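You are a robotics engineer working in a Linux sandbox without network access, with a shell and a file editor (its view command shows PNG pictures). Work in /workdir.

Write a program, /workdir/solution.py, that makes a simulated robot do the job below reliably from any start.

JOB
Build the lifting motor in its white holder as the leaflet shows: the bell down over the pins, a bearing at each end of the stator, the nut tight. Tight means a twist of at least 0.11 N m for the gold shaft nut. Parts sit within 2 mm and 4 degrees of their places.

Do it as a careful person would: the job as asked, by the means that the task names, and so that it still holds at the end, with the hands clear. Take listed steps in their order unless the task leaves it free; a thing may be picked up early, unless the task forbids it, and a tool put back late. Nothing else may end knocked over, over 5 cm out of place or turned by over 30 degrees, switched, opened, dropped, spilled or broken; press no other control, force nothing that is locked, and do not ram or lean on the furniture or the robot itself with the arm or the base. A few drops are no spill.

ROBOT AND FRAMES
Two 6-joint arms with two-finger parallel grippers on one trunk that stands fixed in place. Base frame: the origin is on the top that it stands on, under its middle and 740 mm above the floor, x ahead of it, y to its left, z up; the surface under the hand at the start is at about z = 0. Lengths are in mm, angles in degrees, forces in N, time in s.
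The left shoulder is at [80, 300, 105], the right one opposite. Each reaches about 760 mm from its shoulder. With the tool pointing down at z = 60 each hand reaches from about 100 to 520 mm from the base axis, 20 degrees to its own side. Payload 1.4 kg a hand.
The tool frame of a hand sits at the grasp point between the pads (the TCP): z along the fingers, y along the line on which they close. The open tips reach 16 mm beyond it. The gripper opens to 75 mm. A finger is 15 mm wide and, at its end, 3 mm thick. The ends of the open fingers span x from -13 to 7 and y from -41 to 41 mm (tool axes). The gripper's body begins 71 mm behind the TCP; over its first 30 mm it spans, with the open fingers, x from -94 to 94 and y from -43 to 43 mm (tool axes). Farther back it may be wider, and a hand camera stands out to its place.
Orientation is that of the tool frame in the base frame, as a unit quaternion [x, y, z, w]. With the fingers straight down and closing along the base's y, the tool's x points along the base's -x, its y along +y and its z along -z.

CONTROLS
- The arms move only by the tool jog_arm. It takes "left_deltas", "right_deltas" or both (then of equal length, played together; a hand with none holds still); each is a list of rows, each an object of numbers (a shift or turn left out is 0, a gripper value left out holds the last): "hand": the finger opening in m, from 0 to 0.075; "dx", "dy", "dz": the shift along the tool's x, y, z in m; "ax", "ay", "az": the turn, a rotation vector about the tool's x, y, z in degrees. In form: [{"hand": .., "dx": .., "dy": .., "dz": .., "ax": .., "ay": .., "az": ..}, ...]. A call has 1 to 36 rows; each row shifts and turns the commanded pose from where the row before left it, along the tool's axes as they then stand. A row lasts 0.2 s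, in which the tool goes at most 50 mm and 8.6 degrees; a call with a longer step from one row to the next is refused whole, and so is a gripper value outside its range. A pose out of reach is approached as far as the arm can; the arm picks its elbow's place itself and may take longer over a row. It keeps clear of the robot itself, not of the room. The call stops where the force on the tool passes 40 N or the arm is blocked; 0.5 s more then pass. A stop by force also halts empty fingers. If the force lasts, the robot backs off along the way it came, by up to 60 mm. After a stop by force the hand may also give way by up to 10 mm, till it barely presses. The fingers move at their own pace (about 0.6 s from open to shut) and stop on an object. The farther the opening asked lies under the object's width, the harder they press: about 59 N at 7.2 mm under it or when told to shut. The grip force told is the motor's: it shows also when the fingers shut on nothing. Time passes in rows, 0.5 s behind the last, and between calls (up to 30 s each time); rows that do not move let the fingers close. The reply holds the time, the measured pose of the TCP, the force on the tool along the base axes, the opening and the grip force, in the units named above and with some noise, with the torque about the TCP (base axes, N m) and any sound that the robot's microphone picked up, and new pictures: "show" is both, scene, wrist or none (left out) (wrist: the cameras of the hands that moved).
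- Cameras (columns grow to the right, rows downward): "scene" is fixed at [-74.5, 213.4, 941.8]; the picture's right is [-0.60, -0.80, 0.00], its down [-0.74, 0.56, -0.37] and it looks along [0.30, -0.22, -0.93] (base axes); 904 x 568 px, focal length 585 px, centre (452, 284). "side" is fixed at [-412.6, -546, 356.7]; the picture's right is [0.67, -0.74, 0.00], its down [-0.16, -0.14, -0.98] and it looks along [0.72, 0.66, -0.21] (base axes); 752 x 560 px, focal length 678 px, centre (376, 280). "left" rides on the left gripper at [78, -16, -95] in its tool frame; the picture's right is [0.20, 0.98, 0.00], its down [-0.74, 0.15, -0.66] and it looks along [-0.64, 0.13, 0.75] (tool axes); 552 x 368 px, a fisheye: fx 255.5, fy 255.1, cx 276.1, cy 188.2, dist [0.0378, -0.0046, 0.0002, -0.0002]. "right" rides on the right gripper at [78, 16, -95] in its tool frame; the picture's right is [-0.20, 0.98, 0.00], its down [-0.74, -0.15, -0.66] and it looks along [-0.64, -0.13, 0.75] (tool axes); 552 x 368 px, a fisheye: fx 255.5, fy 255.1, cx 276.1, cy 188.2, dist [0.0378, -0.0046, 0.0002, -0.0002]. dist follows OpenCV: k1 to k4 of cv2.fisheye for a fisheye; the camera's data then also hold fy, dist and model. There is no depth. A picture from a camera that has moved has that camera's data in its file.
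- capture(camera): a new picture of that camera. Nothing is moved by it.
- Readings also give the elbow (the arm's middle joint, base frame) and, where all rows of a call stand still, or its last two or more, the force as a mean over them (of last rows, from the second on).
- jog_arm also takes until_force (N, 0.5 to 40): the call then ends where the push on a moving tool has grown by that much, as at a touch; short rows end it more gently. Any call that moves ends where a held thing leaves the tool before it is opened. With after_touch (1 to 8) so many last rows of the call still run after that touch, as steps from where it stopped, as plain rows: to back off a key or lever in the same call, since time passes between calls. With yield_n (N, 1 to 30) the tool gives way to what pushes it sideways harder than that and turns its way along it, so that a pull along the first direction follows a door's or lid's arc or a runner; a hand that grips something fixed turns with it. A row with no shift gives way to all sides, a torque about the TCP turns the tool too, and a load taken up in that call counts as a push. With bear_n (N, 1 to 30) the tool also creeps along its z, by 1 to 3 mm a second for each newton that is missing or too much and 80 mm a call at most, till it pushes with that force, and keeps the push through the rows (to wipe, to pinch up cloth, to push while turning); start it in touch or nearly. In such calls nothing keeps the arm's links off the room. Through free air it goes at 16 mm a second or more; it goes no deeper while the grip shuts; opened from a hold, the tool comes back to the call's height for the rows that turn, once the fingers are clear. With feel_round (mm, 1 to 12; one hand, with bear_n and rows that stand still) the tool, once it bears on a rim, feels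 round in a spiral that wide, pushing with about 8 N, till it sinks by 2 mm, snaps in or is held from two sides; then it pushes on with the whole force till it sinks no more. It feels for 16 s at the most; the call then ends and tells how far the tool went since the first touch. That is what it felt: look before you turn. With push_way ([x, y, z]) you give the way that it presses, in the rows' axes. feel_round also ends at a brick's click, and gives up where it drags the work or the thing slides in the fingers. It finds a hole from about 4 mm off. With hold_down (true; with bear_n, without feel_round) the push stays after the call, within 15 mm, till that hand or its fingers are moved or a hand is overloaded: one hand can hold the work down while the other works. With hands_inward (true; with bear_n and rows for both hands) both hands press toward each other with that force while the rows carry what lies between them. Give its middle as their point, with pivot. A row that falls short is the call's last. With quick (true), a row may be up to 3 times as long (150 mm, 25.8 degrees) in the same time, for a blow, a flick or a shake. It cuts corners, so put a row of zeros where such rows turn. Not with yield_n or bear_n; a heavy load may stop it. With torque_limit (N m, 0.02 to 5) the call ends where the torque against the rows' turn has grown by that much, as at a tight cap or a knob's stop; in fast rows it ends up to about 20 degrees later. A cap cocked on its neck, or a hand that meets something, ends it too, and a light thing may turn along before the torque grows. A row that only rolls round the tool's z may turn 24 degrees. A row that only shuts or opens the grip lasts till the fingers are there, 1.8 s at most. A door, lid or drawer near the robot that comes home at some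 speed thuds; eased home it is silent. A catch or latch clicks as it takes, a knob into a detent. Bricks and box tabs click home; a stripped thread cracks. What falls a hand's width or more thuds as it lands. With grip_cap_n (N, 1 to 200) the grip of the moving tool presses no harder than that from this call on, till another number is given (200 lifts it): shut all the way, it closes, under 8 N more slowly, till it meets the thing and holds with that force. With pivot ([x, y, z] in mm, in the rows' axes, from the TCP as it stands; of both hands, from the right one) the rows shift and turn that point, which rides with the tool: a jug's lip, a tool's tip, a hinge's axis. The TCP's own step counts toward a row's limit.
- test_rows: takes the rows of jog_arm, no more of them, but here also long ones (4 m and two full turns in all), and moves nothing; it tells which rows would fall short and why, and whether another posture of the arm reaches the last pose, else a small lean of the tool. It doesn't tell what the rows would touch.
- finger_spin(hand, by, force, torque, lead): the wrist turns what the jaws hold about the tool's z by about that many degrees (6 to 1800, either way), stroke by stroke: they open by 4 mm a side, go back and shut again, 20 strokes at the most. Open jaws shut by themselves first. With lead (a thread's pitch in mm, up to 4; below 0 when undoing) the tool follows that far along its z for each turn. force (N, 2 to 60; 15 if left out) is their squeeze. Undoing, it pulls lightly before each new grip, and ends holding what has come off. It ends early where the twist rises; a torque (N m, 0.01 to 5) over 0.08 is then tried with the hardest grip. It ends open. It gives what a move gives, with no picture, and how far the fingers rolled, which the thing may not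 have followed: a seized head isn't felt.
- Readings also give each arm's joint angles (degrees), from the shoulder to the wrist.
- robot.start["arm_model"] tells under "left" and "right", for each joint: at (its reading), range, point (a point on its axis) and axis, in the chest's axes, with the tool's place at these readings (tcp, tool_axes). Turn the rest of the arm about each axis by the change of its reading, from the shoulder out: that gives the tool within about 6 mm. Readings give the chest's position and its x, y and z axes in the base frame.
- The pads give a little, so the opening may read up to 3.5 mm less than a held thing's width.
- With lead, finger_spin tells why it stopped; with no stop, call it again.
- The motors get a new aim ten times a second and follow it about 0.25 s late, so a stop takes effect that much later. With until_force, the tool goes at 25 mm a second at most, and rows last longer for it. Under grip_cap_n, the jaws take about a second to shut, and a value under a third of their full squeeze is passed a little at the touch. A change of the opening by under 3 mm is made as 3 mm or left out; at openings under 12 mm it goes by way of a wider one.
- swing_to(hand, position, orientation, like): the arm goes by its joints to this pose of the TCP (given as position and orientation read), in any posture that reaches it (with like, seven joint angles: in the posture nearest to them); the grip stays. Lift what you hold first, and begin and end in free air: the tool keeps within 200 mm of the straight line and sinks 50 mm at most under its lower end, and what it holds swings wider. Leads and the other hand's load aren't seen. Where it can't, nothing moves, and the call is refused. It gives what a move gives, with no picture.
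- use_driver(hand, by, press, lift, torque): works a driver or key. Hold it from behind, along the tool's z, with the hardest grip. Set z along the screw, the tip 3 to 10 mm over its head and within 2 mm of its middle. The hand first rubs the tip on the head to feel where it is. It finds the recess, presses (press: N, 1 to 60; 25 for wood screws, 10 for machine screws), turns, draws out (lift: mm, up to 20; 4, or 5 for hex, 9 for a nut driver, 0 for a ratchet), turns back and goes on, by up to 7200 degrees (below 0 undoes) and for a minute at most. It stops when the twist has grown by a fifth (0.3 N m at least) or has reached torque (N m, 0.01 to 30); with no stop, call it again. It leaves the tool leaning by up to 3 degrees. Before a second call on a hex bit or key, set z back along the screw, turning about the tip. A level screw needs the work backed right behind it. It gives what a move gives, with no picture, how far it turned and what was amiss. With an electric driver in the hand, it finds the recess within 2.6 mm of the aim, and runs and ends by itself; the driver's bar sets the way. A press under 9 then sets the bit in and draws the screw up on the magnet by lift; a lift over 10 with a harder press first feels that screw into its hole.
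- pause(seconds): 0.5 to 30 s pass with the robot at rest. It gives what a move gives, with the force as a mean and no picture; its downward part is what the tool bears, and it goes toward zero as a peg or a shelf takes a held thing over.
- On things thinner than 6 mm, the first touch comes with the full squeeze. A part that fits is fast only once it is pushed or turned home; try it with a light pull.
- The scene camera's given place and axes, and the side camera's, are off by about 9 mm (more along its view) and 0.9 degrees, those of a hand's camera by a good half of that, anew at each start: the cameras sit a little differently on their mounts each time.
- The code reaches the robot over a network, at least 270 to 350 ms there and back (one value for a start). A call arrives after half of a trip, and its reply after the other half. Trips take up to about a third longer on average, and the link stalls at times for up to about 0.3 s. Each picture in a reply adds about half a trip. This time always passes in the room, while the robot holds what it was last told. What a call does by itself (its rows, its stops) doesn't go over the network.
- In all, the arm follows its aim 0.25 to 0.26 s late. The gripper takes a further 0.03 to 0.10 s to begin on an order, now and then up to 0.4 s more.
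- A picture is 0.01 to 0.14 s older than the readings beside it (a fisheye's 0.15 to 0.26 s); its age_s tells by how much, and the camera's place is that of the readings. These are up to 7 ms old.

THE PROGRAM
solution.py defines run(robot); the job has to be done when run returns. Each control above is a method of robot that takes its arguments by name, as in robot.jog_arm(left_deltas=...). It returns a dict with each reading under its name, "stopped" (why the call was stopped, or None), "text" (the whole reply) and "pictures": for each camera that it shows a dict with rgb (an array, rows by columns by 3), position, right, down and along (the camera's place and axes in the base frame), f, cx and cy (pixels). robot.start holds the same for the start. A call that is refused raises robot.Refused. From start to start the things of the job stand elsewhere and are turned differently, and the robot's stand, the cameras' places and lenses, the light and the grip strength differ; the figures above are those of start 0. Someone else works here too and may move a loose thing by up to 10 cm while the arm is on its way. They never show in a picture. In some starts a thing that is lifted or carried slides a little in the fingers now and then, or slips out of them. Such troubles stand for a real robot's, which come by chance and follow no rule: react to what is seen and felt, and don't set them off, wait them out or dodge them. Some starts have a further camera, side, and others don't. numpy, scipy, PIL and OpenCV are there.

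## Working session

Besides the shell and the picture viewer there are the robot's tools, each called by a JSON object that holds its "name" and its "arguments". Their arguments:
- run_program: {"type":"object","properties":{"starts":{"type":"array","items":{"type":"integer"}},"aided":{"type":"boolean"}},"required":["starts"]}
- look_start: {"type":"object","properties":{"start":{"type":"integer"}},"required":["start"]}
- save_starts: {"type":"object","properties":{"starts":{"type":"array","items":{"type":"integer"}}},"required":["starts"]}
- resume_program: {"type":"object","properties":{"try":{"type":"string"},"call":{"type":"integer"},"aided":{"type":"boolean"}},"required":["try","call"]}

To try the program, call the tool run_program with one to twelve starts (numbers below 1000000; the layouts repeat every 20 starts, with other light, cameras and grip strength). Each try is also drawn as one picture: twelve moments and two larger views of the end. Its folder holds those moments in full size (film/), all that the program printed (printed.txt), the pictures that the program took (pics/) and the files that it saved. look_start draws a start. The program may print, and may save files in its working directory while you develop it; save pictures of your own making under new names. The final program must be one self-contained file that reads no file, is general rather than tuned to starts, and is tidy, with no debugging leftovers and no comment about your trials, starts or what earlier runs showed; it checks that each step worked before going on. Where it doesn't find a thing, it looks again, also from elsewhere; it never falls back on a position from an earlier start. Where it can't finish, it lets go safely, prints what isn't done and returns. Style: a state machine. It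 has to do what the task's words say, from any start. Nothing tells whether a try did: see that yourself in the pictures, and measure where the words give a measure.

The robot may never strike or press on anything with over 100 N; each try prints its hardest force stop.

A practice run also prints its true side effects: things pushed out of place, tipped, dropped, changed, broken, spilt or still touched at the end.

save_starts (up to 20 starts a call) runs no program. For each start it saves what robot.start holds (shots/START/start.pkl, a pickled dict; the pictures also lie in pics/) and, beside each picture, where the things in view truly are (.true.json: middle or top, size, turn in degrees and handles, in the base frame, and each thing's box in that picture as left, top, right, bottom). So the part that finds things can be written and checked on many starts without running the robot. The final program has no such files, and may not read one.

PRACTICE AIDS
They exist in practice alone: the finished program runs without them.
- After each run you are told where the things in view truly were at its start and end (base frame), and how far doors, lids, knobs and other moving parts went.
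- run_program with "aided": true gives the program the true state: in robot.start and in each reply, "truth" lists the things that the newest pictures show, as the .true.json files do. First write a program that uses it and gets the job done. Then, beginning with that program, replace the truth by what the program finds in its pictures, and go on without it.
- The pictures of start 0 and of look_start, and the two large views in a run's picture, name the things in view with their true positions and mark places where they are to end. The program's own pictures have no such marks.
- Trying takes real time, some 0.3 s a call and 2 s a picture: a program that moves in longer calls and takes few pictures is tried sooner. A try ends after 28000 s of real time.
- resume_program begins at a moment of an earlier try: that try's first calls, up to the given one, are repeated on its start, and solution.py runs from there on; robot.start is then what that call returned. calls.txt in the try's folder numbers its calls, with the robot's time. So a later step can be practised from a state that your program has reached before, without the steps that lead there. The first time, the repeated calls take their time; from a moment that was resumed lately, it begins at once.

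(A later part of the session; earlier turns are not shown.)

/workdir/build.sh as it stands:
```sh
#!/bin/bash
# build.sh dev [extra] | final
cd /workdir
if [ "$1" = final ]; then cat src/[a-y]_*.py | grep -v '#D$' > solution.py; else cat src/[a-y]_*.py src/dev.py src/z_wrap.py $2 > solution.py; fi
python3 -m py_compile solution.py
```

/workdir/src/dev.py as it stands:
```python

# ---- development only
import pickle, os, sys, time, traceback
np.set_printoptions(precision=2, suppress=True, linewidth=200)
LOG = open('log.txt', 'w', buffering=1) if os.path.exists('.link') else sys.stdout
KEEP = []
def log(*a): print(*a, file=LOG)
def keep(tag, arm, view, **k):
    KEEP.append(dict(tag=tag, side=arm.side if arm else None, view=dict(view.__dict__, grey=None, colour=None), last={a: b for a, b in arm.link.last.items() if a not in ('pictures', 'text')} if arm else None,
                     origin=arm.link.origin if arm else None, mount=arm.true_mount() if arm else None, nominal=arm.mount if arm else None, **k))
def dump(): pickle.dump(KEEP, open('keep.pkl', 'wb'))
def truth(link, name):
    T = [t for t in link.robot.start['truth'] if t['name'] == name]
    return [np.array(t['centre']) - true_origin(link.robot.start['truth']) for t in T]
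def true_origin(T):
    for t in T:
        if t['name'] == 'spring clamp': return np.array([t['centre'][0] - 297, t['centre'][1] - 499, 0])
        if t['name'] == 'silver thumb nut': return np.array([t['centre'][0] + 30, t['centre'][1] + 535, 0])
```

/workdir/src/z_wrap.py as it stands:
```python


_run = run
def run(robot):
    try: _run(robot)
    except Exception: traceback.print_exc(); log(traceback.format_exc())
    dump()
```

```bash
cd /workdir; cat src/f_job.py
```

```text
# ---------------------------------------------------------------- the job

class Step:
    """A step of the leaflet, with heights of the part's foot.

    It is carried at carry, meets the work at entry, is on the shaft for good under caught, is let
    go at release (up to slack higher where the hand gets no farther) and rests at seat.
    """

    def __init__(self, text, kind, carry, entry, caught, release, slack, seat):
        self.text, self.kind, self.carry, self.entry, self.caught = text, kind, carry, entry, caught
        self.release, self.slack, self.seat = release, slack, seat


STEPS = [Step("the bell over the pins", BELL, carry=46, entry=15, caught=0, release=8, slack=1.5, seat=8),
         Step("the lower bearing", BEARING, carry=66, entry=56, caught=48, release=17.5, slack=3, seat=15),
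         Step("the stator", STATOR, carry=66, entry=56, caught=44, release=15, slack=2, seat=15),
         Step("the upper bearing", BEARING, carry=66, entry=56, caught=48, release=44.5, slack=4, seat=40),
         Step("the nut, tight", NUT, carry=66, entry=56, caught=57.5, release=54.4, slack=3, seat=47.7)]

TRAVEL_Z = 86.0            # TCP height at which the empty fingers clear all the parts
HIGH_Z = 110.0             # TCP height at which a held part clears them, any way up
TABLE = np.array([200.0, 0, 0]), (350, 450)   # middle and half size of the area searched, base frame
LEVELS = {BELL: (0,), STATOR: (0,), BEARING: (20, 0), NUT: (20, 0)}   # on a peg, on the table
SPOKE_PLACE = 30.0         # a spoke's direction when the spokes lie midway between the pins
SHAFT_TOP, PITCH = 56.0, 1.25
MOST_TROUBLES, MOST_SEARCHES = 8, 16    # in one step, before the job is given up
TIGHT = 0.22               # twist to be read beyond the wrist's own friction, N m
# Postures for calibration: height, yaw, and more reach and lean.
LOOKS = ((105, 0, 0), (105, -50, 0), (105, 50, 0), (90, 0, 15), (70, 0, 0), (125, -25, 5), (125, 25, 5), (90, 0, -10))
LEANS = (0, 8, 15, 22, 28)
MOST_LEAN = 32             # the hand's body just clears the table
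YAWS = np.arange(-100, 101, 20)
# Where a part that stands on something is moved to, in turn, to find its way in.
SEARCH = [np.zeros(3)] * 3 + [r * toward(a) for r, n in ((1.2, 6), (2.4, 10)) for a in np.arange(n) * 360 / n]


def is_off_holder(part):
    return np.linalg.norm(np.maximum(np.abs(part.foot[:2]) - PLATE_HALF, 0)) > 0.7 * part.kind.radius


class Job:
    """The state machine: each state is a method that returns the next state."""

    def __init__(self, robot):
        self.link = Link(robot)
        self.arms = [Arm(self.link, side) for side in ("left", "right")]
        self.done = 0               # steps finished
        self.troubles = self.searches = self.retries = 0   # in this step
        self.axis = np.zeros(3)     # where the motor's axis meets the table
        self.scene = self.arm = self.part = None
        self.rejected = []          # places where a part seemed to be and was not
        self.hunted = []            # places where a fallen part was looked for
        self.yaw = self.lean = 0.0  # the working hand's attitude
        self.vain_yaws = []         # at which it has reached for the part without getting hold of it
        self.lost_at = None         # where the part left the fingers
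        self.fallen = False         # whether it left them unasked
        self.before = None          # the scene at the beginning of the step
        self.passing = False        # whether the part is only being brought into reach
        self.spoke = 0.0            # a spoke of the held bell, from the hand's yaw
        self.push = 0.0             # how far the command lies below the hand that presses
        self.strokes, self.turned, self.free_twists = None, 0.0, []

    @property
    def step(self):
        return STEPS[self.done]

    def run(self):
        state = self.survey
        while state is not None:
            log('%6.1f' % self.link.last['clock'], state.__name__, self.link.calls)  #D
            try:
                state = state()
            except Trouble as trouble:
                print(f"{state.__name__}: {trouble}")
                log('TROUBLE', trouble)  #D
                self.troubles += 1
                if self.troubles > MOST_TROUBLES + 2:
                    break
                state = self.recover if self.troubles <= MOST_TROUBLES else self.give_up
        left = [step.text for step in STEPS[self.done:]]
        print("Not done: " + "; ".join(left) if left else "The motor is built and the nut is tight.")

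    # -- helpers

    def park(self, arm):
        """Draws an arm back, and swings it out no farther than clears the mat and the leaflet."""
        if self.scene is None:
            pose = arm.from_polar(190, arm.polar(*arm.pose())[1], 150)
        else:
            poses = [arm.from_polar(190, arm.outward * bearing, 150) for bearing in (0, 15, 30, 45)]
            pose = next((pose for pose in poses if arm.room(*pose)[0] > 65
                         and not MAT_Y[0] - 110 < pose[1][1] < MAT_Y[-1] + 90), poses[-1])
        if np.linalg.norm(arm.pose()[1] - pose[1]) > 30:
            arm.rise(TRAVEL_Z)
            arm.travel(*pose)

    def take_turn(self, arm):
        """Clears the table for one arm."""
        for other in self.arms:
            if other is not arm:
                self.park(other)
        self.arm = arm

    def lookouts(self, bearings):
        """Brings each hand's camera, in turn, to places from which it overlooks the table."""
        for arm in self.arms:
            self.take_turn(arm)
            for bearing in bearings:
                pose = arm.from_polar(190, -arm.outward * bearing, 150)
                if arm.room(*pose)[0] > 10:
                    arm.travel(*pose)
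                    yield arm

    def scene_view(self):
        view = View(self.link.picture("scene"))
        view.R, view.t = self.scene.R, self.scene.t
        lock_on_mat(view, (3, 2))
        self.scene = view
        return view

    def stance(self, arm, place, poses_at, yaws=None, cost=lambda yaw: 0):
        """The handiest yaw at which an arm gets to poses_at(yaw), over a place; None if there is none."""
        bearing = heading(place - arm.foot())
        if apart(place, arm.foot()) > 600:
            return None
        yaws = bearing + YAWS if yaws is None else yaws
        ranked = sorted(yaws, key=lambda yaw: arm.crowding(poses_at(yaw)) + cost(yaw) + (wrap(yaw - bearing) / 60) ** 2)
        return next((yaw for yaw in ranked if arm.can_reach(poses_at(yaw))), None)

    def awkwardness(self, part, yaw):
        """Counts against a grip: fingertips that would reach into the holder or the motor, and a yaw that failed."""
        built = max([RING.top] + [step.seat + step.kind.top for step in STEPS[:self.done]])
        tiers = [(4, SHAFT_TOP * (self.done > 0)), (BELL.radius, built), (RING.radius, RING.top)]
        tips = [part.foot + toward(yaw + 90) * side * (part.kind.radius + gap) for side in (1, -1) for gap in (3, 12)]
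        heights = [height for tip in tips for radius, height in tiers if apart(tip, self.axis) < radius + 7]
        heights += [PLATE_TOP for tip in tips if np.abs(tip[:2]).max() < PLATE_HALF + 7]
        depth = max(max(heights, default=0) - part.foot[2] - part.kind.tips, 0)
        return 5 * depth + 6 * sum(abs(wrap(yaw - other)) < 35 for other in self.vain_yaws)

    def nearest(self, *places):
        """The arms, first the one that has to stretch less."""
        return sorted(self.arms, key=lambda arm: max(apart(arm.foot(), place) for place in places))

    def is_loose(self, view, seen):
        """Whether a find is neither a drawing on the leaflet nor a piece of the robot."""
        posts = [(-self.link.origin, 60)] + [(arm.foot(), 70) for arm in self.arms]
        return (not self.link.leaflet.hides(view, seen.middle())
                and all(apart(seen.foot, place) > radius for place, radius in posts))

    def standing(self, view, middle, half, least, count):
        """Parts for this step that stand upright, clear of the holder."""
        kind = self.step.kind
        found = [seen for level in LEVELS[kind] for seen in find_parts(view, kind, middle, half, level, count)
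                 if seen.quality > least and self.is_loose(view, seen) and is_off_holder(seen)
                 and all(apart(seen.foot, place) > 15 for place in self.rejected)]
        log('   found', [(s.foot.round(1), round(s.quality, 2)) for s in found])  #D
        return found

    def choose(self, views):
        """Takes the best standing part of the first view that shows one."""
        for view in views:
            self.before = self.before or view
            found = self.standing(view, TABLE[0] - self.link.origin, TABLE[1], 0.45, 12)
            if found:
                self.part = max(found, key=lambda seen: seen.quality)
                return True
        return False

    def lose(self, place):
        """Notes that the part doesn't stand upright at this place, but may lie near it."""
        self.lost_at = at_height(place, 0)
        self.rejected.append(place)

    def look_round(self, place):
        """Close views of a place from several sides."""
        for lean in LEANS[::2]:
            for arm in self.nearest(place):
                bearing = heading(place - arm.foot())
                poses = [(attitude(bearing + yaw, lean), at_height(place, HIGH_Z)) for yaw in (-80, -40, 0, 40, 80)]
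                poses = [pose for pose in poses if arm.crowding([pose]) < 8 and arm.can_reach([pose])]
                if len(poses) > 1:
                    self.take_turn(arm)
                    arm.open(75)
                    return [arm.travel(*pose, look=True) for pose in poses]
        return []

    def stroke(self, arm):
        """The yaws, from and to, of the widest good stroke on the nut; None if there is none."""
        nut, bearing = Seen(NUT, at_height(self.axis, STEPS[-1].seat)), heading(self.axis - arm.foot())
        for width in (110, 80, 55):
            def poses_at(yaw):
                return [grip_pose(nut, yaw + width / 2, 0, 20)] + [
                    grip_pose(nut, yaw + width * share, 0, 8) for share in (0.5, 0.25, 0, -0.25, -0.5)]

            yaw = self.stance(arm, self.axis, poses_at, bearing + np.arange(-80, 81, 10))
            if yaw is not None:
                return yaw + width / 2, yaw - width / 2
        return None

    def free_spots(self):
        """Bare places of the mat, first those that have room round them and that both hands reach."""
        colour, grid = self.scene.from_above(self.scene.colour, (40, 30), (110, 270), 2, 0)
        colour = cv2.medianBlur(colour, 5) + 0.01
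        shade = colour.mean(-1)
        bare = (np.abs(colour / shade[..., None] - 1).max(-1) < 0.12) & (shade > 0.5) & (shade < 1.4)
        bare &= np.abs(grid).max(-1) > PLATE_HALF
        room = 2 * cv2.distanceTransform(np.pad(bare, 1).astype(np.uint8), cv2.DIST_L2, 5)[1:-1, 1:-1]
        reach = np.max([np.linalg.norm(grid - arm.foot(), axis=-1) for arm in self.arms], 0)
        headroom = self.link.leaflet.distance(grid + HIGH_Z * UP)
        cost = (10 * np.maximum(58 - room, 0) + np.maximum(reach - 380, 0) + 2 * np.maximum(120 - headroom, 0)
                + np.linalg.norm(grid, axis=-1) / 10)
        spots = []
        while len(spots) < 5:
            spots.append(grid.reshape(-1, 3)[cost.argmin()])
            cost[np.linalg.norm(grid - spots[-1], axis=-1) < 35] = np.inf
        return spots

    def on_axis(self, view):
        """The step's part at any height on the motor's axis, which is taken from the parts under it."""
        step, axis = self.step, self.axis
        if self.done:
            under = STEPS[0 if self.done < 3 else 2]
            seen = fit_part(view, Seen(under.kind, at_height(axis, under.seat)), (2, 2, 0.05), 0.1)
            log('   under', seen.foot, seen.quality)  #D
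            axis = seen.foot if seen.quality > 0.3 and apart(seen.foot, axis) < 2.5 else axis
        play = (0.25, 0.25, 3) if self.done else (1, 1, 3)
        fits = [fit_part(view, Seen(step.kind, at_height(axis, z)), play, 3)
                for z in np.arange(step.seat, step.entry + 1, 2.5)]
        return max(fits, key=lambda seen: seen.quality)

    def is_on_shaft(self):
        """Whether the held part is so far on that pulling it off might lift the motor."""
        foot = self.arm.hold.part().foot
        return apart(foot, self.axis) < 4 and foot[2] < self.step.caught

    # -- states

    def survey(self):
        """Draws both arms back and finds the holder, the mat and the leaflet."""
        for arm in self.arms:
            self.park(arm)
        cameras = chain(["scene"] * 2, (arm.side for arm in self.lookouts((40, 60))))
        for camera in cameras:
            view = View(self.link.picture(camera))
            origin, _ = find_holder(view, (250, 0), (150, 250))
            view.t = view.t - origin
            if lock_from_holder(view, (10, 10), self.link.rng) is not None:
                self.link.origin, self.link.leaflet = origin, Leaflet(view)
                if camera != "scene":
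                    view = View(self.link.picture("scene"))
                    view.t = view.t - origin
                self.scene = view
                return self.calibrate
        raise Trouble("the holder is nowhere to be seen")

    def calibrate(self):
        """Each arm looks at the holder in several postures to learn where its fingers truly are."""
        for arm in self.nearest(self.axis)[::-1]:
            if arm.finger_views:
                continue
            self.take_turn(arm)
            arm.open(75)
            reach, bearing = np.clip(apart(arm.foot(), self.axis) - 40, 190, 400), heading(-arm.foot())
            lean = 0 if reach < 350 else 12
            views = []
            for z, yaw, more in LOOKS:
                pose = arm.from_polar(reach + more, bearing, z, yaw, lean + more)
                if sum(view.locked for view in views) < 5 and arm.can_reach([pose]):
                    views.append(arm.travel(*pose, look=True))
            fingers = find_fingers(views, arm.mount, arm.width()) if views else None
            if fingers is None or len(arm.looks) < 3:
                raise Trouble(f"the {arm.side} hand's camera doesn't show its fingers and the mat")
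            arm.finger_views = [fingers]
            arm.calibrate()
            log(arm.side, [v.locked for v in views], arm.errors)  #D
        return self.find

    def find(self):
        """Finds the next part in the scene camera's picture."""
        self.searches += 1
        if self.searches > MOST_SEARCHES:
            raise Trouble(f"the {self.step.kind.name} keeps getting away")
        for arm in self.arms:
            self.park(arm)
        if self.fallen and self.step.kind in (BEARING, NUT):    # a twin or a nut on its head would pass for it
            self.scene_view()
            return self.hunt
< truncated lines 291-400 >
...t)
        raise Trouble(f"the {part.kind.name} is out of reach")

    def approach(self):
        """Hovers over the part and looks at it from there: it may have been moved."""
        arm, kind = self.arm, self.part.kind
        R, p = grip_pose(self.part, self.yaw, self.lean)
        arm.open(2 * kind.radius + 22)
        view = arm.travel(R, at_height(p, TRAVEL_Z), look=True)
        keep('hover', arm, view)  #D
        found = self.standing(view, self.part.foot, (130, 130), 0.55, 6)
        if not found:
            self.rejected.append(self.part.foot)
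            return self.find
        part = max(found, key=lambda seen: seen.quality - min(apart(seen.foot, self.part.foot), 40) / 200)
        moved, self.part = np.linalg.norm(part.foot - self.part.foot), part
        return self.plan if moved > 15 else self.grip

    def grip(self):
        """Goes down round the part in two stages, looking each time, and shuts the fingers."""
        arm, part = self.arm, self.part
        kind = part.kind
        self.vain_yaws.append(self.yaw)

        def refit(view):
            return fit_part(view, slide_to_edges(view, part, 3), (3, 3, 0.1), 0.2)

        for above in (kind.top - kind.tips + 6, 0):
            arm.settle(*grip_pose(part, self.yaw, self.lean, above), within=1.5 if above else 0.6)
            part = refit(arm.look())
            keep('pre', arm, arm.view)  #D
            log('   pre', part.foot, part.quality, arm.view.tool[1] - grip_pose(part, self.yaw, self.lean, above)[1], arm.view.locked)  #D
            if part.quality < 0.38:
                self.lose(part.foot)
                raise Trouble(f"the {kind.name} is no longer between the fingers")
        arm.settle(*grip_pose(part, self.yaw, self.lean), within=0.7)
        part = refit(arm.jog([{"hand": 0.0}], look=True))
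        keep('grip', arm, arm.view)  #D
        log('   gripped', part.foot, part.quality, arm.width(), arm.view.tool[1])  #D
        if not -4.5 < arm.width() - 2 * kind.radius < 1.5 or part.quality < 0.35:
            self.lose(part.foot)
            raise Trouble(f"the fingers didn't shut on the {kind.name}")
        arm.hold, self.vain_yaws = Hold(arm, arm.view, part, self.lean), []
        self.part = arm.hold.watch(arm.view)
        return self.lift

    def lift(self):
        arm, hold = self.arm, self.arm.hold
        rise = self.step.carry - self.part.foot[2]
        hold.watch(arm.shift(14 * UP, 3, look=True))
        self.part = hold.watch(arm.shift(max(rise - 14, 0) * UP, 6, look=True))
        if hold.kind is BELL:
            self.spoke = wrap(spoke_angle(arm.view, self.part)[0] - yaw_of(arm.pose()[0]), 60)
        return self.set_down if self.passing else self.carry

    def carry(self):
        """Brings the part over the holder, turned as it has to go on."""
        arm, hold, step = self.arm, self.arm.hold, self.step
        over, seated = at_height(self.axis, step.carry), at_height(self.axis, step.release)
        if hold.kind is NUT:
            self.strokes = self.stroke(arm)
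            self.yaw = self.strokes and self.strokes[0]
        else:
            yaws = SPOKE_PLACE - self.spoke + np.arange(0, 360, 60) if hold.kind is BELL else None
            self.yaw = self.stance(arm, self.axis, lambda yaw: [hold.pose_for(yaw, p) for p in (over, seated)], yaws)
        if self.yaw is None:
            raise Trouble(f"the {hold.kind.name} can't be held upright over the holder")
        hold.watch(arm.travel(*hold.pose_for(self.yaw, over), look=True))
        return self.align

    def align(self):
        """Holds the part upright just over its way in, by the pictures."""
        arm, hold = self.arm, self.arm.hold
        for above in (7, 3, 3, 3):
            arm.settle(*hold.pose_for(self.yaw, at_height(self.axis, self.step.entry + above)), within=0.1 + above / 8)
            view = arm.look()
            self.part = hold.watch(view)
            if hold.kind is BELL:
                off = wrap(SPOKE_PLACE - spoke_angle(view, self.part)[0], 60)
                log('   spokes off', off)  #D
                self.yaw += off * (abs(off) > 4)
            if above < 5 and apart(self.part.foot, self.axis) < 0.7 and self.part.tilt() < 1:
                break
        return self.lower

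    def lower(self):
        """Lowers the part with a light push; where it stands on something, it is moved about."""
        arm, hold, step = self.arm, self.arm.hold, self.step
        part, push, stuck = self.part, 0.0, 0
        while True:
            gap, entered = part.foot[2] - step.release, part.foot[2] < step.entry - 3
            pressed = push > 0.6 * arm.lead()
            if hold.kind is NUT:
                home = pressed and gap < step.slack and apart(part.foot, self.axis) < 0.7 + 0.1 * stuck
            else:
                home = gap < 0.5 or (pressed and gap < step.slack)
            if home or (stuck == len(SEARCH) and self.is_on_shaft()):
                break
            if stuck == len(SEARCH):
                arm.shift((push + max(step.entry + 3 - part.foot[2], 0)) * UP, 2)
                self.retries += 1
                if self.retries % 3:
                    return self.align
                raise Trouble(f"the {hold.kind.name} doesn't go down past {part.foot[2]:.0f} mm")
            descent = max(0.0, min(gap + arm.lead(), 10 if entered and not stuck else arm.lead()) - push)
            aside = at_height(self.axis + SEARCH[stuck] - part.foot, 0) * (1.5 if stuck else 0.5)
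            before = arm.pose()[1][2]
            part = hold.watch(arm.shift(aside - descent * UP, 2.5, look=True))
            sunk = before - arm.pose()[1][2]
            push += descent - sunk
            stuck = stuck + 1 if sunk < 1 and push > 0.6 * arm.lead() else 0
            log('   lower %.1f push %.1f stuck %d' % (descent, push, stuck))  #D
        self.push, self.part = max(push, 0.0), part
        if hold.kind is NUT:
            arm.hold, self.lost_at, self.turned = None, self.axis, 0.0
            return self.screw
        return self.release

    def let_go(self):
        """Eases the push, opens the fingers a little and draws them straight up."""
        arm, hold = self.arm, self.arm.hold
        arm.shift(max(self.push - 1.5, 0.0) * UP)
        arm.hold, self.lost_at = None, at_height(hold.part().foot, 0)
        arm.open(hold.kind.opening)
        arm.rise(TRAVEL_Z)

    def release(self):
        self.let_go()
        return self.check

    def check(self):
        """Sees that the part sits at its height, upright."""
        arm, step = self.arm, self.step
        part = self.on_axis(arm.jog([], look=True))
        keep('check', arm, arm.view)  #D
        log('   CHECK', part.foot, part.axis[:2] * 57.3, part.quality, part.foot[2] - step.seat)  #D
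        if part.quality < step.kind.sure:
            raise Trouble(f"the {step.kind.name} isn't on the holder's axis")
        if part.foot[2] > step.seat + 1.8:
            self.part, self.retries = part, self.retries + 1
            if step.kind is NUT or self.retries > 8:
                raise Trouble(f"the {step.kind.name} stands {part.foot[2] - step.seat:.0f} mm too high")
            return self.pick_up if step.kind is BELL and self.retries % 2 == 0 else self.press_home
        if step.kind is BELL:
            bell = fit_part(arm.view, Seen(BELL, at_height(self.axis, step.seat)), (2, 2, 0.05), 0.1)
            self.axis = at_height(bell.foot, 0)
            log('   axis', self.axis)  #D
        self.done += 1
        self.troubles = self.searches = self.retries = 0
        self.lost_at = self.before = None
        self.rejected, self.hunted, self.vain_yaws, self.fallen = [], [], [], False
        return self.find if self.done < len(STEPS) else self.clear

    def press_home(self):
        """Pushes a part that hangs high down with the fingertips, one on each side of the shaft."""
        arm, step = self.arm, self.step
        R = attitude(self.yaw, self.lean)
        arm.open({BELL: 52, STATOR: 28}.get(step.kind, 13))
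        high = self.part.foot[2] + step.kind.top + PAD_TO_TIP
        arm.settle(R, at_height(self.axis, max(high, step.entry + PAD_TO_TIP) + 4) - R @ PAD)
        depth = arm.pose()[1][2] + (R @ PAD)[2] - (step.seat + step.kind.top + PAD_TO_TIP) + arm.lead()
        arm.shift(-depth * UP, 2)
        arm.stir(1.5)
        arm.shift(depth * UP)
        arm.rise(TRAVEL_Z)
        return self.check

    def screw(self):
        """One stroke on the nut, with a light push."""
        arm = self.arm
        start, end = self.strokes
        R, p = arm.pose()
        yaws = np.linspace(0, wrap(end - yaw_of(R)), 5)[1:]
        poses = [(turn([0, 0, yaw]) @ R, p + yaw / 360 * PITCH * UP) for yaw in yaws]
        reply = arm.jog(arm.rows(poses), torque_limit=0.15)
        self.turned += wrap(yaw_of(R) - yaw_of(arm.pose()[0]))
        log('   stroke', self.turned, arm.pose()[1], arm.twist(), arm.force(), reply['stopped'])  #D
        if reply["stopped"]:
            self.push = 0.0
            return self.tighten
        self.free_twists.append(arm.twist())
        return self.regrip

    def regrip(self):
        """Opens, rolls back, sees how far the nut has come, and takes it again."""
        arm, step = self.arm, self.step
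        arm.shift(max(self.push - 1.5, 0.0) * UP)
        self.push = 0.0
        arm.open(NUT.opening)
        here = yaw_of(arm.pose()[0])
        poses = [grip_pose(self.part, here + share * wrap(self.strokes[0] - here), 0) for share in (0.25, 0.5, 0.75, 1)]
        view = arm.jog(arm.rows(poses), look=True)
        keep('nut', arm, view)  #D
        nut = self.on_axis(view)
        log('   nut', nut.foot, nut.axis[:2] * 57.3, nut.quality, view.tool[1] - poses[-1][1], view.locked)  #D
        if nut.quality < NUT.sure:
            raise Trouble("the nut isn't on the shaft")
        if self.turned > 4500:
            raise Trouble("the nut turns without getting tight")
        self.part = Seen(NUT, at_height(self.axis, nut.foot[2]))
        arm.settle(*grip_pose(self.part, self.strokes[0], 0), within=1.0)
        arm.jog([{"hand": 0.0}])
        if nut.foot[2] > step.release - 1.2:
            self.push = 0.6 * arm.lead()
            arm.shift(-self.push * UP)
            if self.turned > 700:
                arm.stir(2.5)
        return self.screw

    def tighten(self):
        """Turns on in small steps, reading the twist at rest after each."""
        arm = self.arm
        friction = np.median(self.free_twists) if self.free_twists else 0.1
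        twists = []
        while len(twists) < 2 or min(twists[-2:]) < TIGHT:
            if wrap(yaw_of(arm.pose()[0]) - self.strokes[1]) < -8 or (len(twists) > 8 and max(twists[-3:]) < 0.07):
                return self.regrip
            arm.jog([row((0, 0, 0), (0, 0, 1.2)), {}, {}])
            self.turned += 1.2
            twists.append(arm.twist() - friction)
            log('   twist', arm.twist(), friction, yaw_of(arm.pose()[0]))  #D
        print(f"The nut takes a twist of {min(twists[-2:]):.2f} N m.")
        arm.jog([row((0, 0, 0), (0, 0, -1.5))])
        arm.open(NUT.opening)
        arm.rise(TRAVEL_Z + 4)
        return self.check

    def put_down(self):
        """Lowers the held part till it touches, and lets go."""
        arm, hold = self.arm, self.arm.hold
        for pace, spare in ((5, 10), (2, -arm.lead()), (2, -arm.lead())):
            part = hold.part()
            gap = lowest(part.kind, part.foot, part.axis)
            if gap > max(spare, 3):
                arm.shift((spare - gap) * UP, pace, until_force=7)
            log('   put_down', gap, arm.force())  #D
        self.push = 0.0
        self.let_go()

    def set_down(self):
        """Stands the held part, as upright as the wrist can turn it, on a bare place of the mat."""
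        arm, hold = self.arm, self.arm.hold
        arm.rise(HIGH_Z)
        for most in (MOST_LEAN, 20, 10):
            lean = np.clip(hold.upright_lean(), -most, most)
            for spot in self.free_spots():
                def poses_at(yaw):
                    return [(attitude(yaw, lean), spot + z * UP) for z in (HIGH_Z, 16 + hold.kind.tips)]

                yaw = self.stance(arm, spot, poses_at)
                if yaw is not None:
                    log('   set_down', spot, lean, hold.upright_lean())  #D
                    arm.travel(*poses_at(yaw)[0], look=True)
                    self.put_down()
                    self.rejected.clear()
                    return self.find
        raise Trouble(f"there is no bare place for the {hold.kind.name}")

    def recover(self):
        """Gets the hand free, with nothing in it, and starts the step again."""
        arm = self.arm
        if arm:
            if arm.hold and not arm.hold.lost() and not self.is_on_shaft():
                return self.set_down
            if arm.hold:
                self.lost_at, self.fallen = at_height(arm.hold.part().foot, 0), True
            arm.hold, self.push = None, 0.0
            arm.open(arm.width() + 7)
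            arm.rise(HIGH_Z)
        if self.done == len(STEPS):
            return self.clear
        if self.scene is None:
            return self.survey
        if not all(arm.finger_views for arm in self.arms):
            return self.calibrate
        return self.review if self.lost_at is not None and apart(self.lost_at, self.axis) < 70 else self.find

    def review(self):
        """Looks whether the step's part is on the motor's axis after all."""
        step = self.step
        seated = Seen(step.kind, at_height(self.axis, step.release))
        for lean, arm in product(LEANS, self.nearest(self.axis)):
            def poses_at(yaw):
                R, p = grip_pose(seated, yaw, lean)
                return [(R, at_height(p, TRAVEL_Z + 4)), (R, p)]

            yaw = self.stance(arm, self.axis, poses_at)
            if yaw is None:
                continue
            self.take_turn(arm)
            self.yaw, self.lean = yaw, lean
            arm.open(step.kind.opening)
            self.part = self.on_axis(arm.travel(*poses_at(yaw)[0], look=True))
            keep('review', arm, arm.view)  #D
            log('   review', self.part.foot, self.part.quality)  #D
            if self.part.quality < step.kind.sure + 0.08 or apart(self.part.foot, self.axis) > 2.5:
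                self.fallen = True
                break
            if step.kind is not NUT:
                return self.check
            self.strokes = self.stroke(arm)
            if self.strokes:
                return self.regrip
        return self.find

    def give_up(self):
        """Puts down what the hand holds: on a bare place, or else where it is."""
        if self.recover() == self.set_down:
            if self.troubles == MOST_TROUBLES + 1:
                self.set_down()
            else:
                self.put_down()
        return self.clear

    def clear(self):
        for arm in self.arms:
            self.park(arm)


def run(robot):
    Job(robot).run()
```

```bash
cd /workdir; sed -n 288,402p src/f_job.py
```

```text
        if self.fallen and self.step.kind in (BEARING, NUT):    # a twin or a nut on its head would pass for it
            self.scene_view()
            return self.hunt
        if self.choose(self.scene_view() for _ in range(2)):
            return self.plan
        return self.scan if self.lost_at is None else self.hunt

    def scan(self):
        """Looks over the table with the hands' cameras."""
        if self.choose(arm.look() for arm in self.lookouts((0, 30, 60, 90))):
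            return self.plan
        self.rejected.clear()
        raise Trouble(f"no {self.step.kind.name} is to be seen")

    def hunt(self):
        """Looks for a part that has fallen: where the scene has changed, and where it was lost."""
        kind, lost_at = self.step.kind, self.lost_at
        places = [place for place in newcomers(self.before, self.scene, kind, TABLE[0] - self.link.origin, TABLE[1])
                  if self.is_loose(self.scene, Seen(kind, place))]

        def rank(place):
            visits = sum(apart(place, other) < 30 for other in self.hunted)
            return visits // 2, place is lost_at, apart(place, lost_at)

        for place in sorted(places[:3] + [lost_at], key=rank):
            self.hunted.append(place)
            views = self.look_round(place)
            if not views:
                continue
            self.part = part = fit_stray(views, kind, place, 50 if place is lost_at else 25, self.link.rng)
            for view in views: keep('lying', self.arm, view, kind=kind.name, place=place)  #D
            log('   stray', place, part.foot, part.tilt(), heading(part.axis), part.quality)  #D
            rests = lowest(kind, part.foot, part.axis) < 25 or not is_off_holder(part)
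            if part.quality > 0.35 and rests:
                self.rejected.clear()
                level = min(LEVELS[kind], key=lambda level: abs(part.foot[2] - level))
                if part.tilt() > 12 or abs(part.foot[2] - level) > 4 or not is_off_holder(part):
                    return self.pick_up
                self.part = Seen(kind, at_height(part.foot, level))
                return self.plan
        return self.scan

    def pick_up(self):
        """Takes a part as it lies: at best across its axis, leaning so that the wrist can turn it upright."""
        part, kind = self.part, self.part.kind
        if self.done == 1 and apart(part.foot, self.axis) < BELL.radius and part.foot[2] < STEPS[0].seat + BELL.top:
            raise Trouble(f"the {kind.name} has fallen into the bell, where the fingers don't get at it")
        if kind is NUT and apart(part.foot, self.axis) < 4 and part.tilt() < 15:
            raise Trouble("the nut may be on the thread: pulling it would lift the motor")

        def askew(yaw):
            return abs(part.axis @ toward(yaw + 90))

        def cost(yaw):
            return 100 * (askew(yaw) * (1 - askew(yaw) ** 2)) ** 2 + self.awkwardness(part, yaw)

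        lean_ranges = (-MOST_LEAN, MOST_LEAN), (-15, 15), (0, 0), (22, 22), (-18, -18)
        for across, leans, arm in product((True, False), lean_ranges, self.nearest(part.foot)):
            def lean_at(yaw):
                wanted = -np.degrees(np.arctan2(part.axis @ toward(yaw), part.axis[2])) / 2
                return np.clip(wanted * across, *leans)

            def poses_at(yaw):
                R, p = grip_pose(part, yaw, lean_at(yaw), -3 * np.hypot(*part.axis[:2]))
                return [(R, at_height(p, HIGH_Z)), (R, at_height(p, max(p[2], 17)))]

            yaws = heading(part.foot - arm.foot()) + np.arange(-120, 121, 8)
            yaw = self.stance(arm, part.foot, poses_at, [yaw for yaw in yaws if (askew(yaw) < 0.3) == across], cost)
            if yaw is not None:
                log('   pick_up', arm.side, across, wrap(yaw - heading(part.foot - arm.foot())), lean_at(yaw), self.awkwardness(part, yaw))  #D
                self.take_turn(arm)
                self.yaw, self.lean = yaw, lean_at(yaw)
                return self.take(*poses_at(yaw))
        raise Trouble(f"the fallen {kind.name} is out of reach")

    def take(self, over, low):
        """Goes down round a fallen part, no farther than the fingers get, and shuts them."""
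        arm, kind = self.arm, self.part.kind
        self.vain_yaws.append(self.yaw)
        arm.open(2 * kind.radius + 25)
        arm.travel(*over, look=True)
        arm.settle(low[0], low[1] + (2 * kind.radius + 5) * UP, within=1.5)
        arm.look()
        arm.jog(arm.rows([low], 3), until_force=9)
        log('   take', arm.pose()[1] - low[1], arm.force())  #D
        view = arm.jog([{"hand": 0.0}], look=True)
        keep('take', arm, view)  #D
        if not kind.top - 4 < arm.width() < 2.3 * kind.radius:
            raise Trouble(f"the fingers didn't shut on the fallen {kind.name}")
        arm.hold, self.vain_yaws = Hold(arm, view, self.part, self.lean), []
        return self.set_down

    def plan(self):
        """Chooses the arm and its attitude; a part that no arm can both take and fit is passed on."""
        part, step = self.part, self.step
        goals = [at_height(self.axis, step.release)] + self.free_spots()
        for goal, lean, arm in product(goals, LEANS, self.nearest(part.foot, self.axis)):
            def poses_at(foot):
                low, rise = Seen(part.kind, foot), max(step.carry, 66 - part.kind.tips) - foot[2] + 2
                return lambda yaw: [grip_pose(low, yaw, lean, rise), grip_pose(low, yaw, lean)]

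            self.passing = goal is not goals[0]
            screwing = step.kind is NUT and not self.passing
            if screwing and lean:
                continue
            yaw = self.stance(arm, part.foot, poses_at(part.foot), cost=lambda yaw: self.awkwardness(part, yaw))
            if yaw is None or (self.stroke(arm) if screwing else self.stance(arm, goal, poses_at(goal))) is None:
                continue
            log('   plan', arm.side, 'lean', lean, 'yaw', wrap(yaw - heading(part.foot - arm.foot())), goal)  #D
            self.take_turn(arm)
            self.yaw, self.lean = yaw, lean
            return self.approach
        self.rejected.append(part.foot)
        raise Trouble(f"the {part.kind.name} is out of reach")
```

View /workdir/runs/032_start71/film.png

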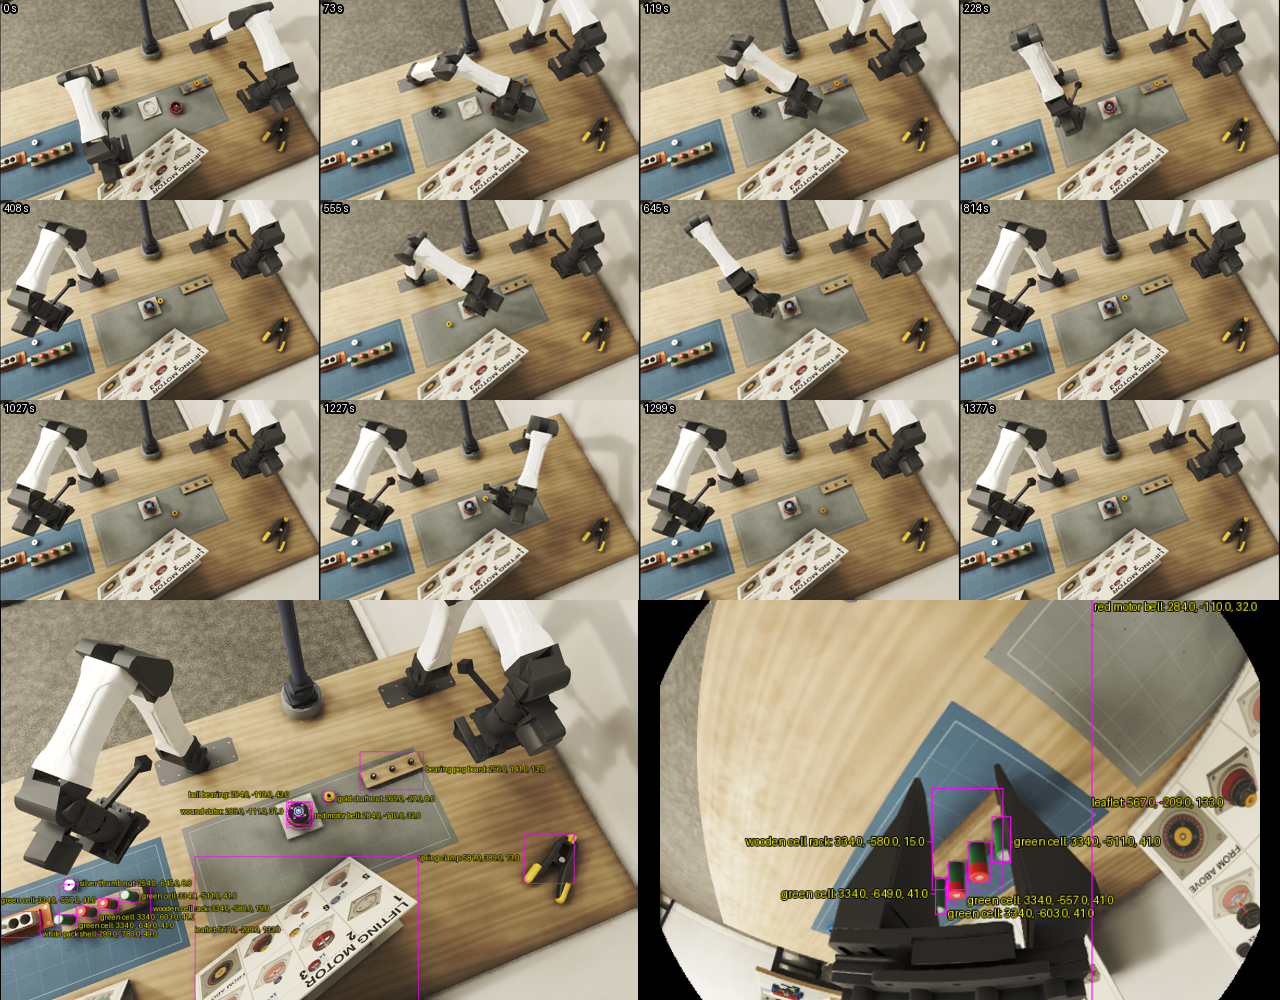

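```bash
cd /workdir; cut -c1-150 runs/032_start71/calls.txt | sed -n '1,5p;250,420p'
```

```text
1 2.0 s jog_arm
2 4.2 s jog_arm
3 4.5 s capture
4 8.2 s jog_arm
5 8.6 s test_rows
250 360.9 s jog_arm
251 362.1 s jog_arm
252 366.5 s jog_arm
253 366.8 s capture
254 368.1 s test_rows
255 369.2 s test_rows
256 369.6 s test_rows
257 370.8 s jog_arm
258 373.6 s jog_arm
259 375.5 s jog_arm
260 376.6 s jog_arm
261 377.6 s jog_arm
262 377.8 s capture
263 379.4 s jog_arm
264 380.4 s jog_arm
265 381.4 s jog_arm
266 382.4 s jog_arm
267 382.7 s capture
268 384.6 s jog_arm
269 387.1 s jog_arm
270 389.8 s jog_arm
271 392.0 s jog_arm
272 392.3 s test_rows
273 396.0 s jog_arm
274 397.6 s jog_arm
275 398.9 s jog_arm
276 400.1 s jog_arm
277 401.1 s jog_arm
278 402.4 s jog_arm
279 407.4 s jog_arm
280 407.7 s capture
281 409.1 s test_rows
282 409.5 s test_rows
283 410.7 s jog_arm
284 415.7 s jog_arm
285 420.6 s jog_arm
286 420.9 s capture
287 422.2 s capture
288 423.5 s test_rows
289 423.9 s test_rows
290 424.3 s test_rows
291 424.6 s test_rows
292 425.0 s test_rows
293 426.2 s jog_arm
294 431.3 s jog_arm
295 434.0 s jog_arm
296 436.7 s jog_arm
297 439.4 s jog_arm
298 442.2 s jog_arm
299 448.5 s test_rows
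300 449.7 s jog_arm
301 453.9 s jog_arm
302 455.9 s jog_arm
303 456.9 s jog_arm
304 457.4 s capture
305 460.7 s jog_arm
306 462.5 s jog_arm
307 464.1 s jog_arm
308 468.1 s jog_arm
309 469.3 s jog_arm
310 474.0 s jog_arm
311 474.3 s capture
312 475.6 s test_rows
313 476.1 s test_rows
314 477.8 s jog_arm
315 483.8 s jog_arm
316 484.7 s test_rows
317 485.1 s test_rows
318 487.2 s jog_arm
319 489.3 s jog_arm
320 490.4 s jog_arm
321 490.7 s capture
322 492.3 s jog_arm
323 493.3 s jog_arm
324 494.3 s jog_arm
325 495.3 s jog_arm
326 496.3 s jog_arm
327 497.3 s jog_arm
328 498.3 s jog_arm
329 499.4 s jog_arm
330 500.4 s jog_arm
331 500.7 s capture
332 502.1 s jog_arm
333 503.1 s jog_arm
334 504.1 s jog_arm
335 505.2 s jog_arm
336 506.9 s jog_arm
337 509.6 s jog_arm
338 513.3 s jog_arm
339 514.1 s test_rows
340 516.1 s jog_arm
341 517.7 s jog_arm
342 518.7 s jog_arm
343 519.0 s capture
344 520.5 s jog_arm
345 521.5 s jog_arm
346 522.5 s jog_arm
347 522.8 s capture
348 524.8 s jog_arm
349 526.9 s jog_arm
350 528.7 s jog_arm
351 530.6 s jog_arm
352 532.4 s jog_arm
353 534.2 s jog_arm
354 539.5 s jog_arm
355 540.5 s jog_arm
356 541.7 s jog_arm
357 546.4 s jog_arm
358 548.0 s jog_arm
359 550.2 s jog_arm
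360 550.5 s test_rows
361 551.7 s jog_arm
362 554.7 s jog_arm
363 559.1 s jog_arm
364 559.4 s capture
365 560.0 s test_rows
366 560.3 s test_rows
367 560.6 s test_rows
368 561.1 s test_rows
369 561.4 s test_rows
370 562.6 s jog_arm
371 565.8 s jog_arm
372 568.7 s jog_arm
373 571.5 s jog_arm
374 574.3 s jog_arm
375 577.1 s jog_arm
376 583.8 s test_rows
377 585.0 s jog_arm
378 589.2 s jog_arm
379 591.4 s jog_arm
380 592.4 s jog_arm
381 592.7 s capture
382 596.1 s jog_arm
383 597.9 s jog_arm
384 599.8 s jog_arm
385 603.8 s jog_arm
386 604.1 s test_rows
387 605.3 s jog_arm
388 607.7 s jog_arm
389 612.1 s jog_arm
390 612.4 s capture
391 613.0 s test_rows
392 613.3 s test_rows
393 613.6 s test_rows
394 614.2 s test_rows
395 614.6 s test_rows
396 615.8 s jog_arm
397 619.1 s jog_arm
398 621.9 s jog_arm
399 624.6 s jog_arm
400 627.3 s jog_arm
401 630.1 s jog_arm
402 636.4 s test_rows
403 637.6 s jog_arm
404 641.2 s jog_arm
405 643.4 s jog_arm
406 644.5 s jog_arm
407 644.8 s capture
408 648.1 s jog_arm
409 649.7 s jog_arm
410 654.1 s jog_arm
411 654.5 s test_rows
412 659.7 s jog_arm
413 664.2 s jog_arm
414 666.6 s jog_arm
415 667.6 s jog_arm
416 668.9 s jog_arm
417 672.1 s jog_arm
418 673.3 s jog_arm
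419 681.4 s jog_arm
420 681.6 s capture
```

```bash
cd /workdir; cp solution.py good_final_032.py; ./build.sh dev; ls runs/032_start71/pics | sed -n '1,3p'; ls runs/032_start71/pics | awk -F_ '$1>=250 && $1<=312' | grep png | tr '\n' ' '; cat load.py
```

```text
000_left.json
000_left.png
000_right.json
253_right.png 257_right.png 258_right.png 259_right.png 260_right.png 262_right.png 266_right.png 274_right.png 278_right.png 279_right.png 280_right.png 281_right.png 282_right.png 287_right.png 289_scene.png 294_left.png 298_left.png 303_left.png 304_left.png 305_left.png 307_left.png 310_left.png import glob
for _f in sorted(glob.glob('/workdir/src/[a-y]_*.py'))+['/workdir/src/dev.py']:
    exec(compile(open(_f).read(),_f,'exec'))
import json
def save(n,a): cv2.imwrite('/workdir/pics/'+n,np.ascontiguousarray(a[...,::-1]) if a.ndim==3 else a)
def kept(run,tags=None):
    K=pickle.load(open(glob.glob(f'/workdir/runs/{run}/keep.pkl')[0],'rb'))
    if tags: K=[k for k in K if k['tag'] in tags]
    for k in K:
        v=View.__new__(View);v.__dict__.update(k['view']);v.grey=np.log(v.rgb.astype(np.float32).mean(2)+8);k['view']=v
        v.colour=(v.rgb/140).astype(np.float32)
        if run.startswith('004') and k['tag']!='scene': v.t=v.t-[.3,1.4,0];v.tool=(v.tool[0],v.tool[1]-[.3,1.4,0])
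        R,t=v.R,v.t;lock_on_mat(v,(2,));v.R,v.t=R,t
    return K
def tile(ims,cols):
    h=max(i.shape[0] for i in ims);w=max(i.shape[1] for i in ims);W=np.zeros((h*((len(ims)+cols-1)//cols),w*cols,3),np.uint8)
    for k,i in enumerate(ims):
        if i.ndim==2: i=np.dstack([i]*3)
        W[(k//cols)*h:(k//cols)*h+i.shape[0],(k%cols)*w:(k%cols)*w+i.shape[1]]=i
    return W
def zoom(v,mid,half,sc,curves=(),label=None,gamma=1,img=None):
    u0,v0=mid[0]-half,mid[1]-half;M=np.array([[sc,0,-u0*sc],[0,sc,-v0*sc]],float)
    a=cv2.warpAffine(v.rgb if img is None else img,M,(int(2*half*sc),)*2,flags=cv2.INTER_CUBIC)
    if gamma!=1: a=(255*(a/255.)**gamma).astype(np.uint8)
    cols=[(0,255,0),(0,255,255),(255,0,255),(255,255,0),(255,255,255)]
    for i,c in enumerate(curves):
        for p in (np.reshape(c,(-1,2))-[u0,v0])*sc: cv2.circle(a,(int(p[0]*16),int(p[1]*16)),12,cols[i%5],-1,cv2.LINE_AA,4)
    if label: cv2.putText(a,str(label),(3,14),0,.5,(255,255,0),1,cv2.LINE_AA)
    return a
def circ(c,r,n=40,R=np.eye(3)):
    a=np.linspace(0,2*np.pi,n,endpoint=False);return np.asarray(c,float)+np.c_[r*np.cos(a),r*np.sin(a),0*a]@R.T
def scenes():
    out=[]
    for d,T,p in pickle.load(open('/workdir/scenes.pkl','rb')):
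        v=View.__new__(View);v.__dict__.update(d);out.append((v,T,p))
    return out
def pic(f):
    d=json.load(open(f[:-4]+'.json'));d['rgb']=cv2.imread(f)[...,::-1].copy();return d
def calib_sets(pattern):
    for d in sorted(glob.glob('/workdir/runs/'+pattern)):
        sc=sorted(glob.glob(d+'/pics/*scene.png'))
        if len(sc)<3: continue
        v=View(pic(sc[1]));o,_=find_holder(v,(250,0),(150,250));n=int(sc[2].split('/')[-1][:3])
        for side in ('left','right'):
            for f in sorted(glob.glob(d+f'/pics/*{side}.png'))[1:6]:
                if int(f.split('/')[-1][:3])<n: yield d.split('/')[-1],f,o
_L={}
def leaflet_of(run):
    if run not in _L:
        v=View(pic(sorted(glob.glob(f'/workdir/runs/{run}/pics/*scene.png'))[1]));o,_=find_holder(v,(250,0),(150,250));v.t=v.t-o
        assert lock_from_holder(v,(10,10),np.random.default_rng(0)) is not None
        _L[run]=Leaflet(v)
    return _L[run]
View.hidden=np.False_
class FakeRobot:
    def __init__(s,n): s.start=pickle.load(open(f'/workdir/shots/{n}/start.pkl','rb'))
def fake_arm(n,k):
    L=Link(FakeRobot(n));a=Arm(L,k['side']);L.last=k['last'];L.origin=k['origin'];return a

log = lambda *a: None
```

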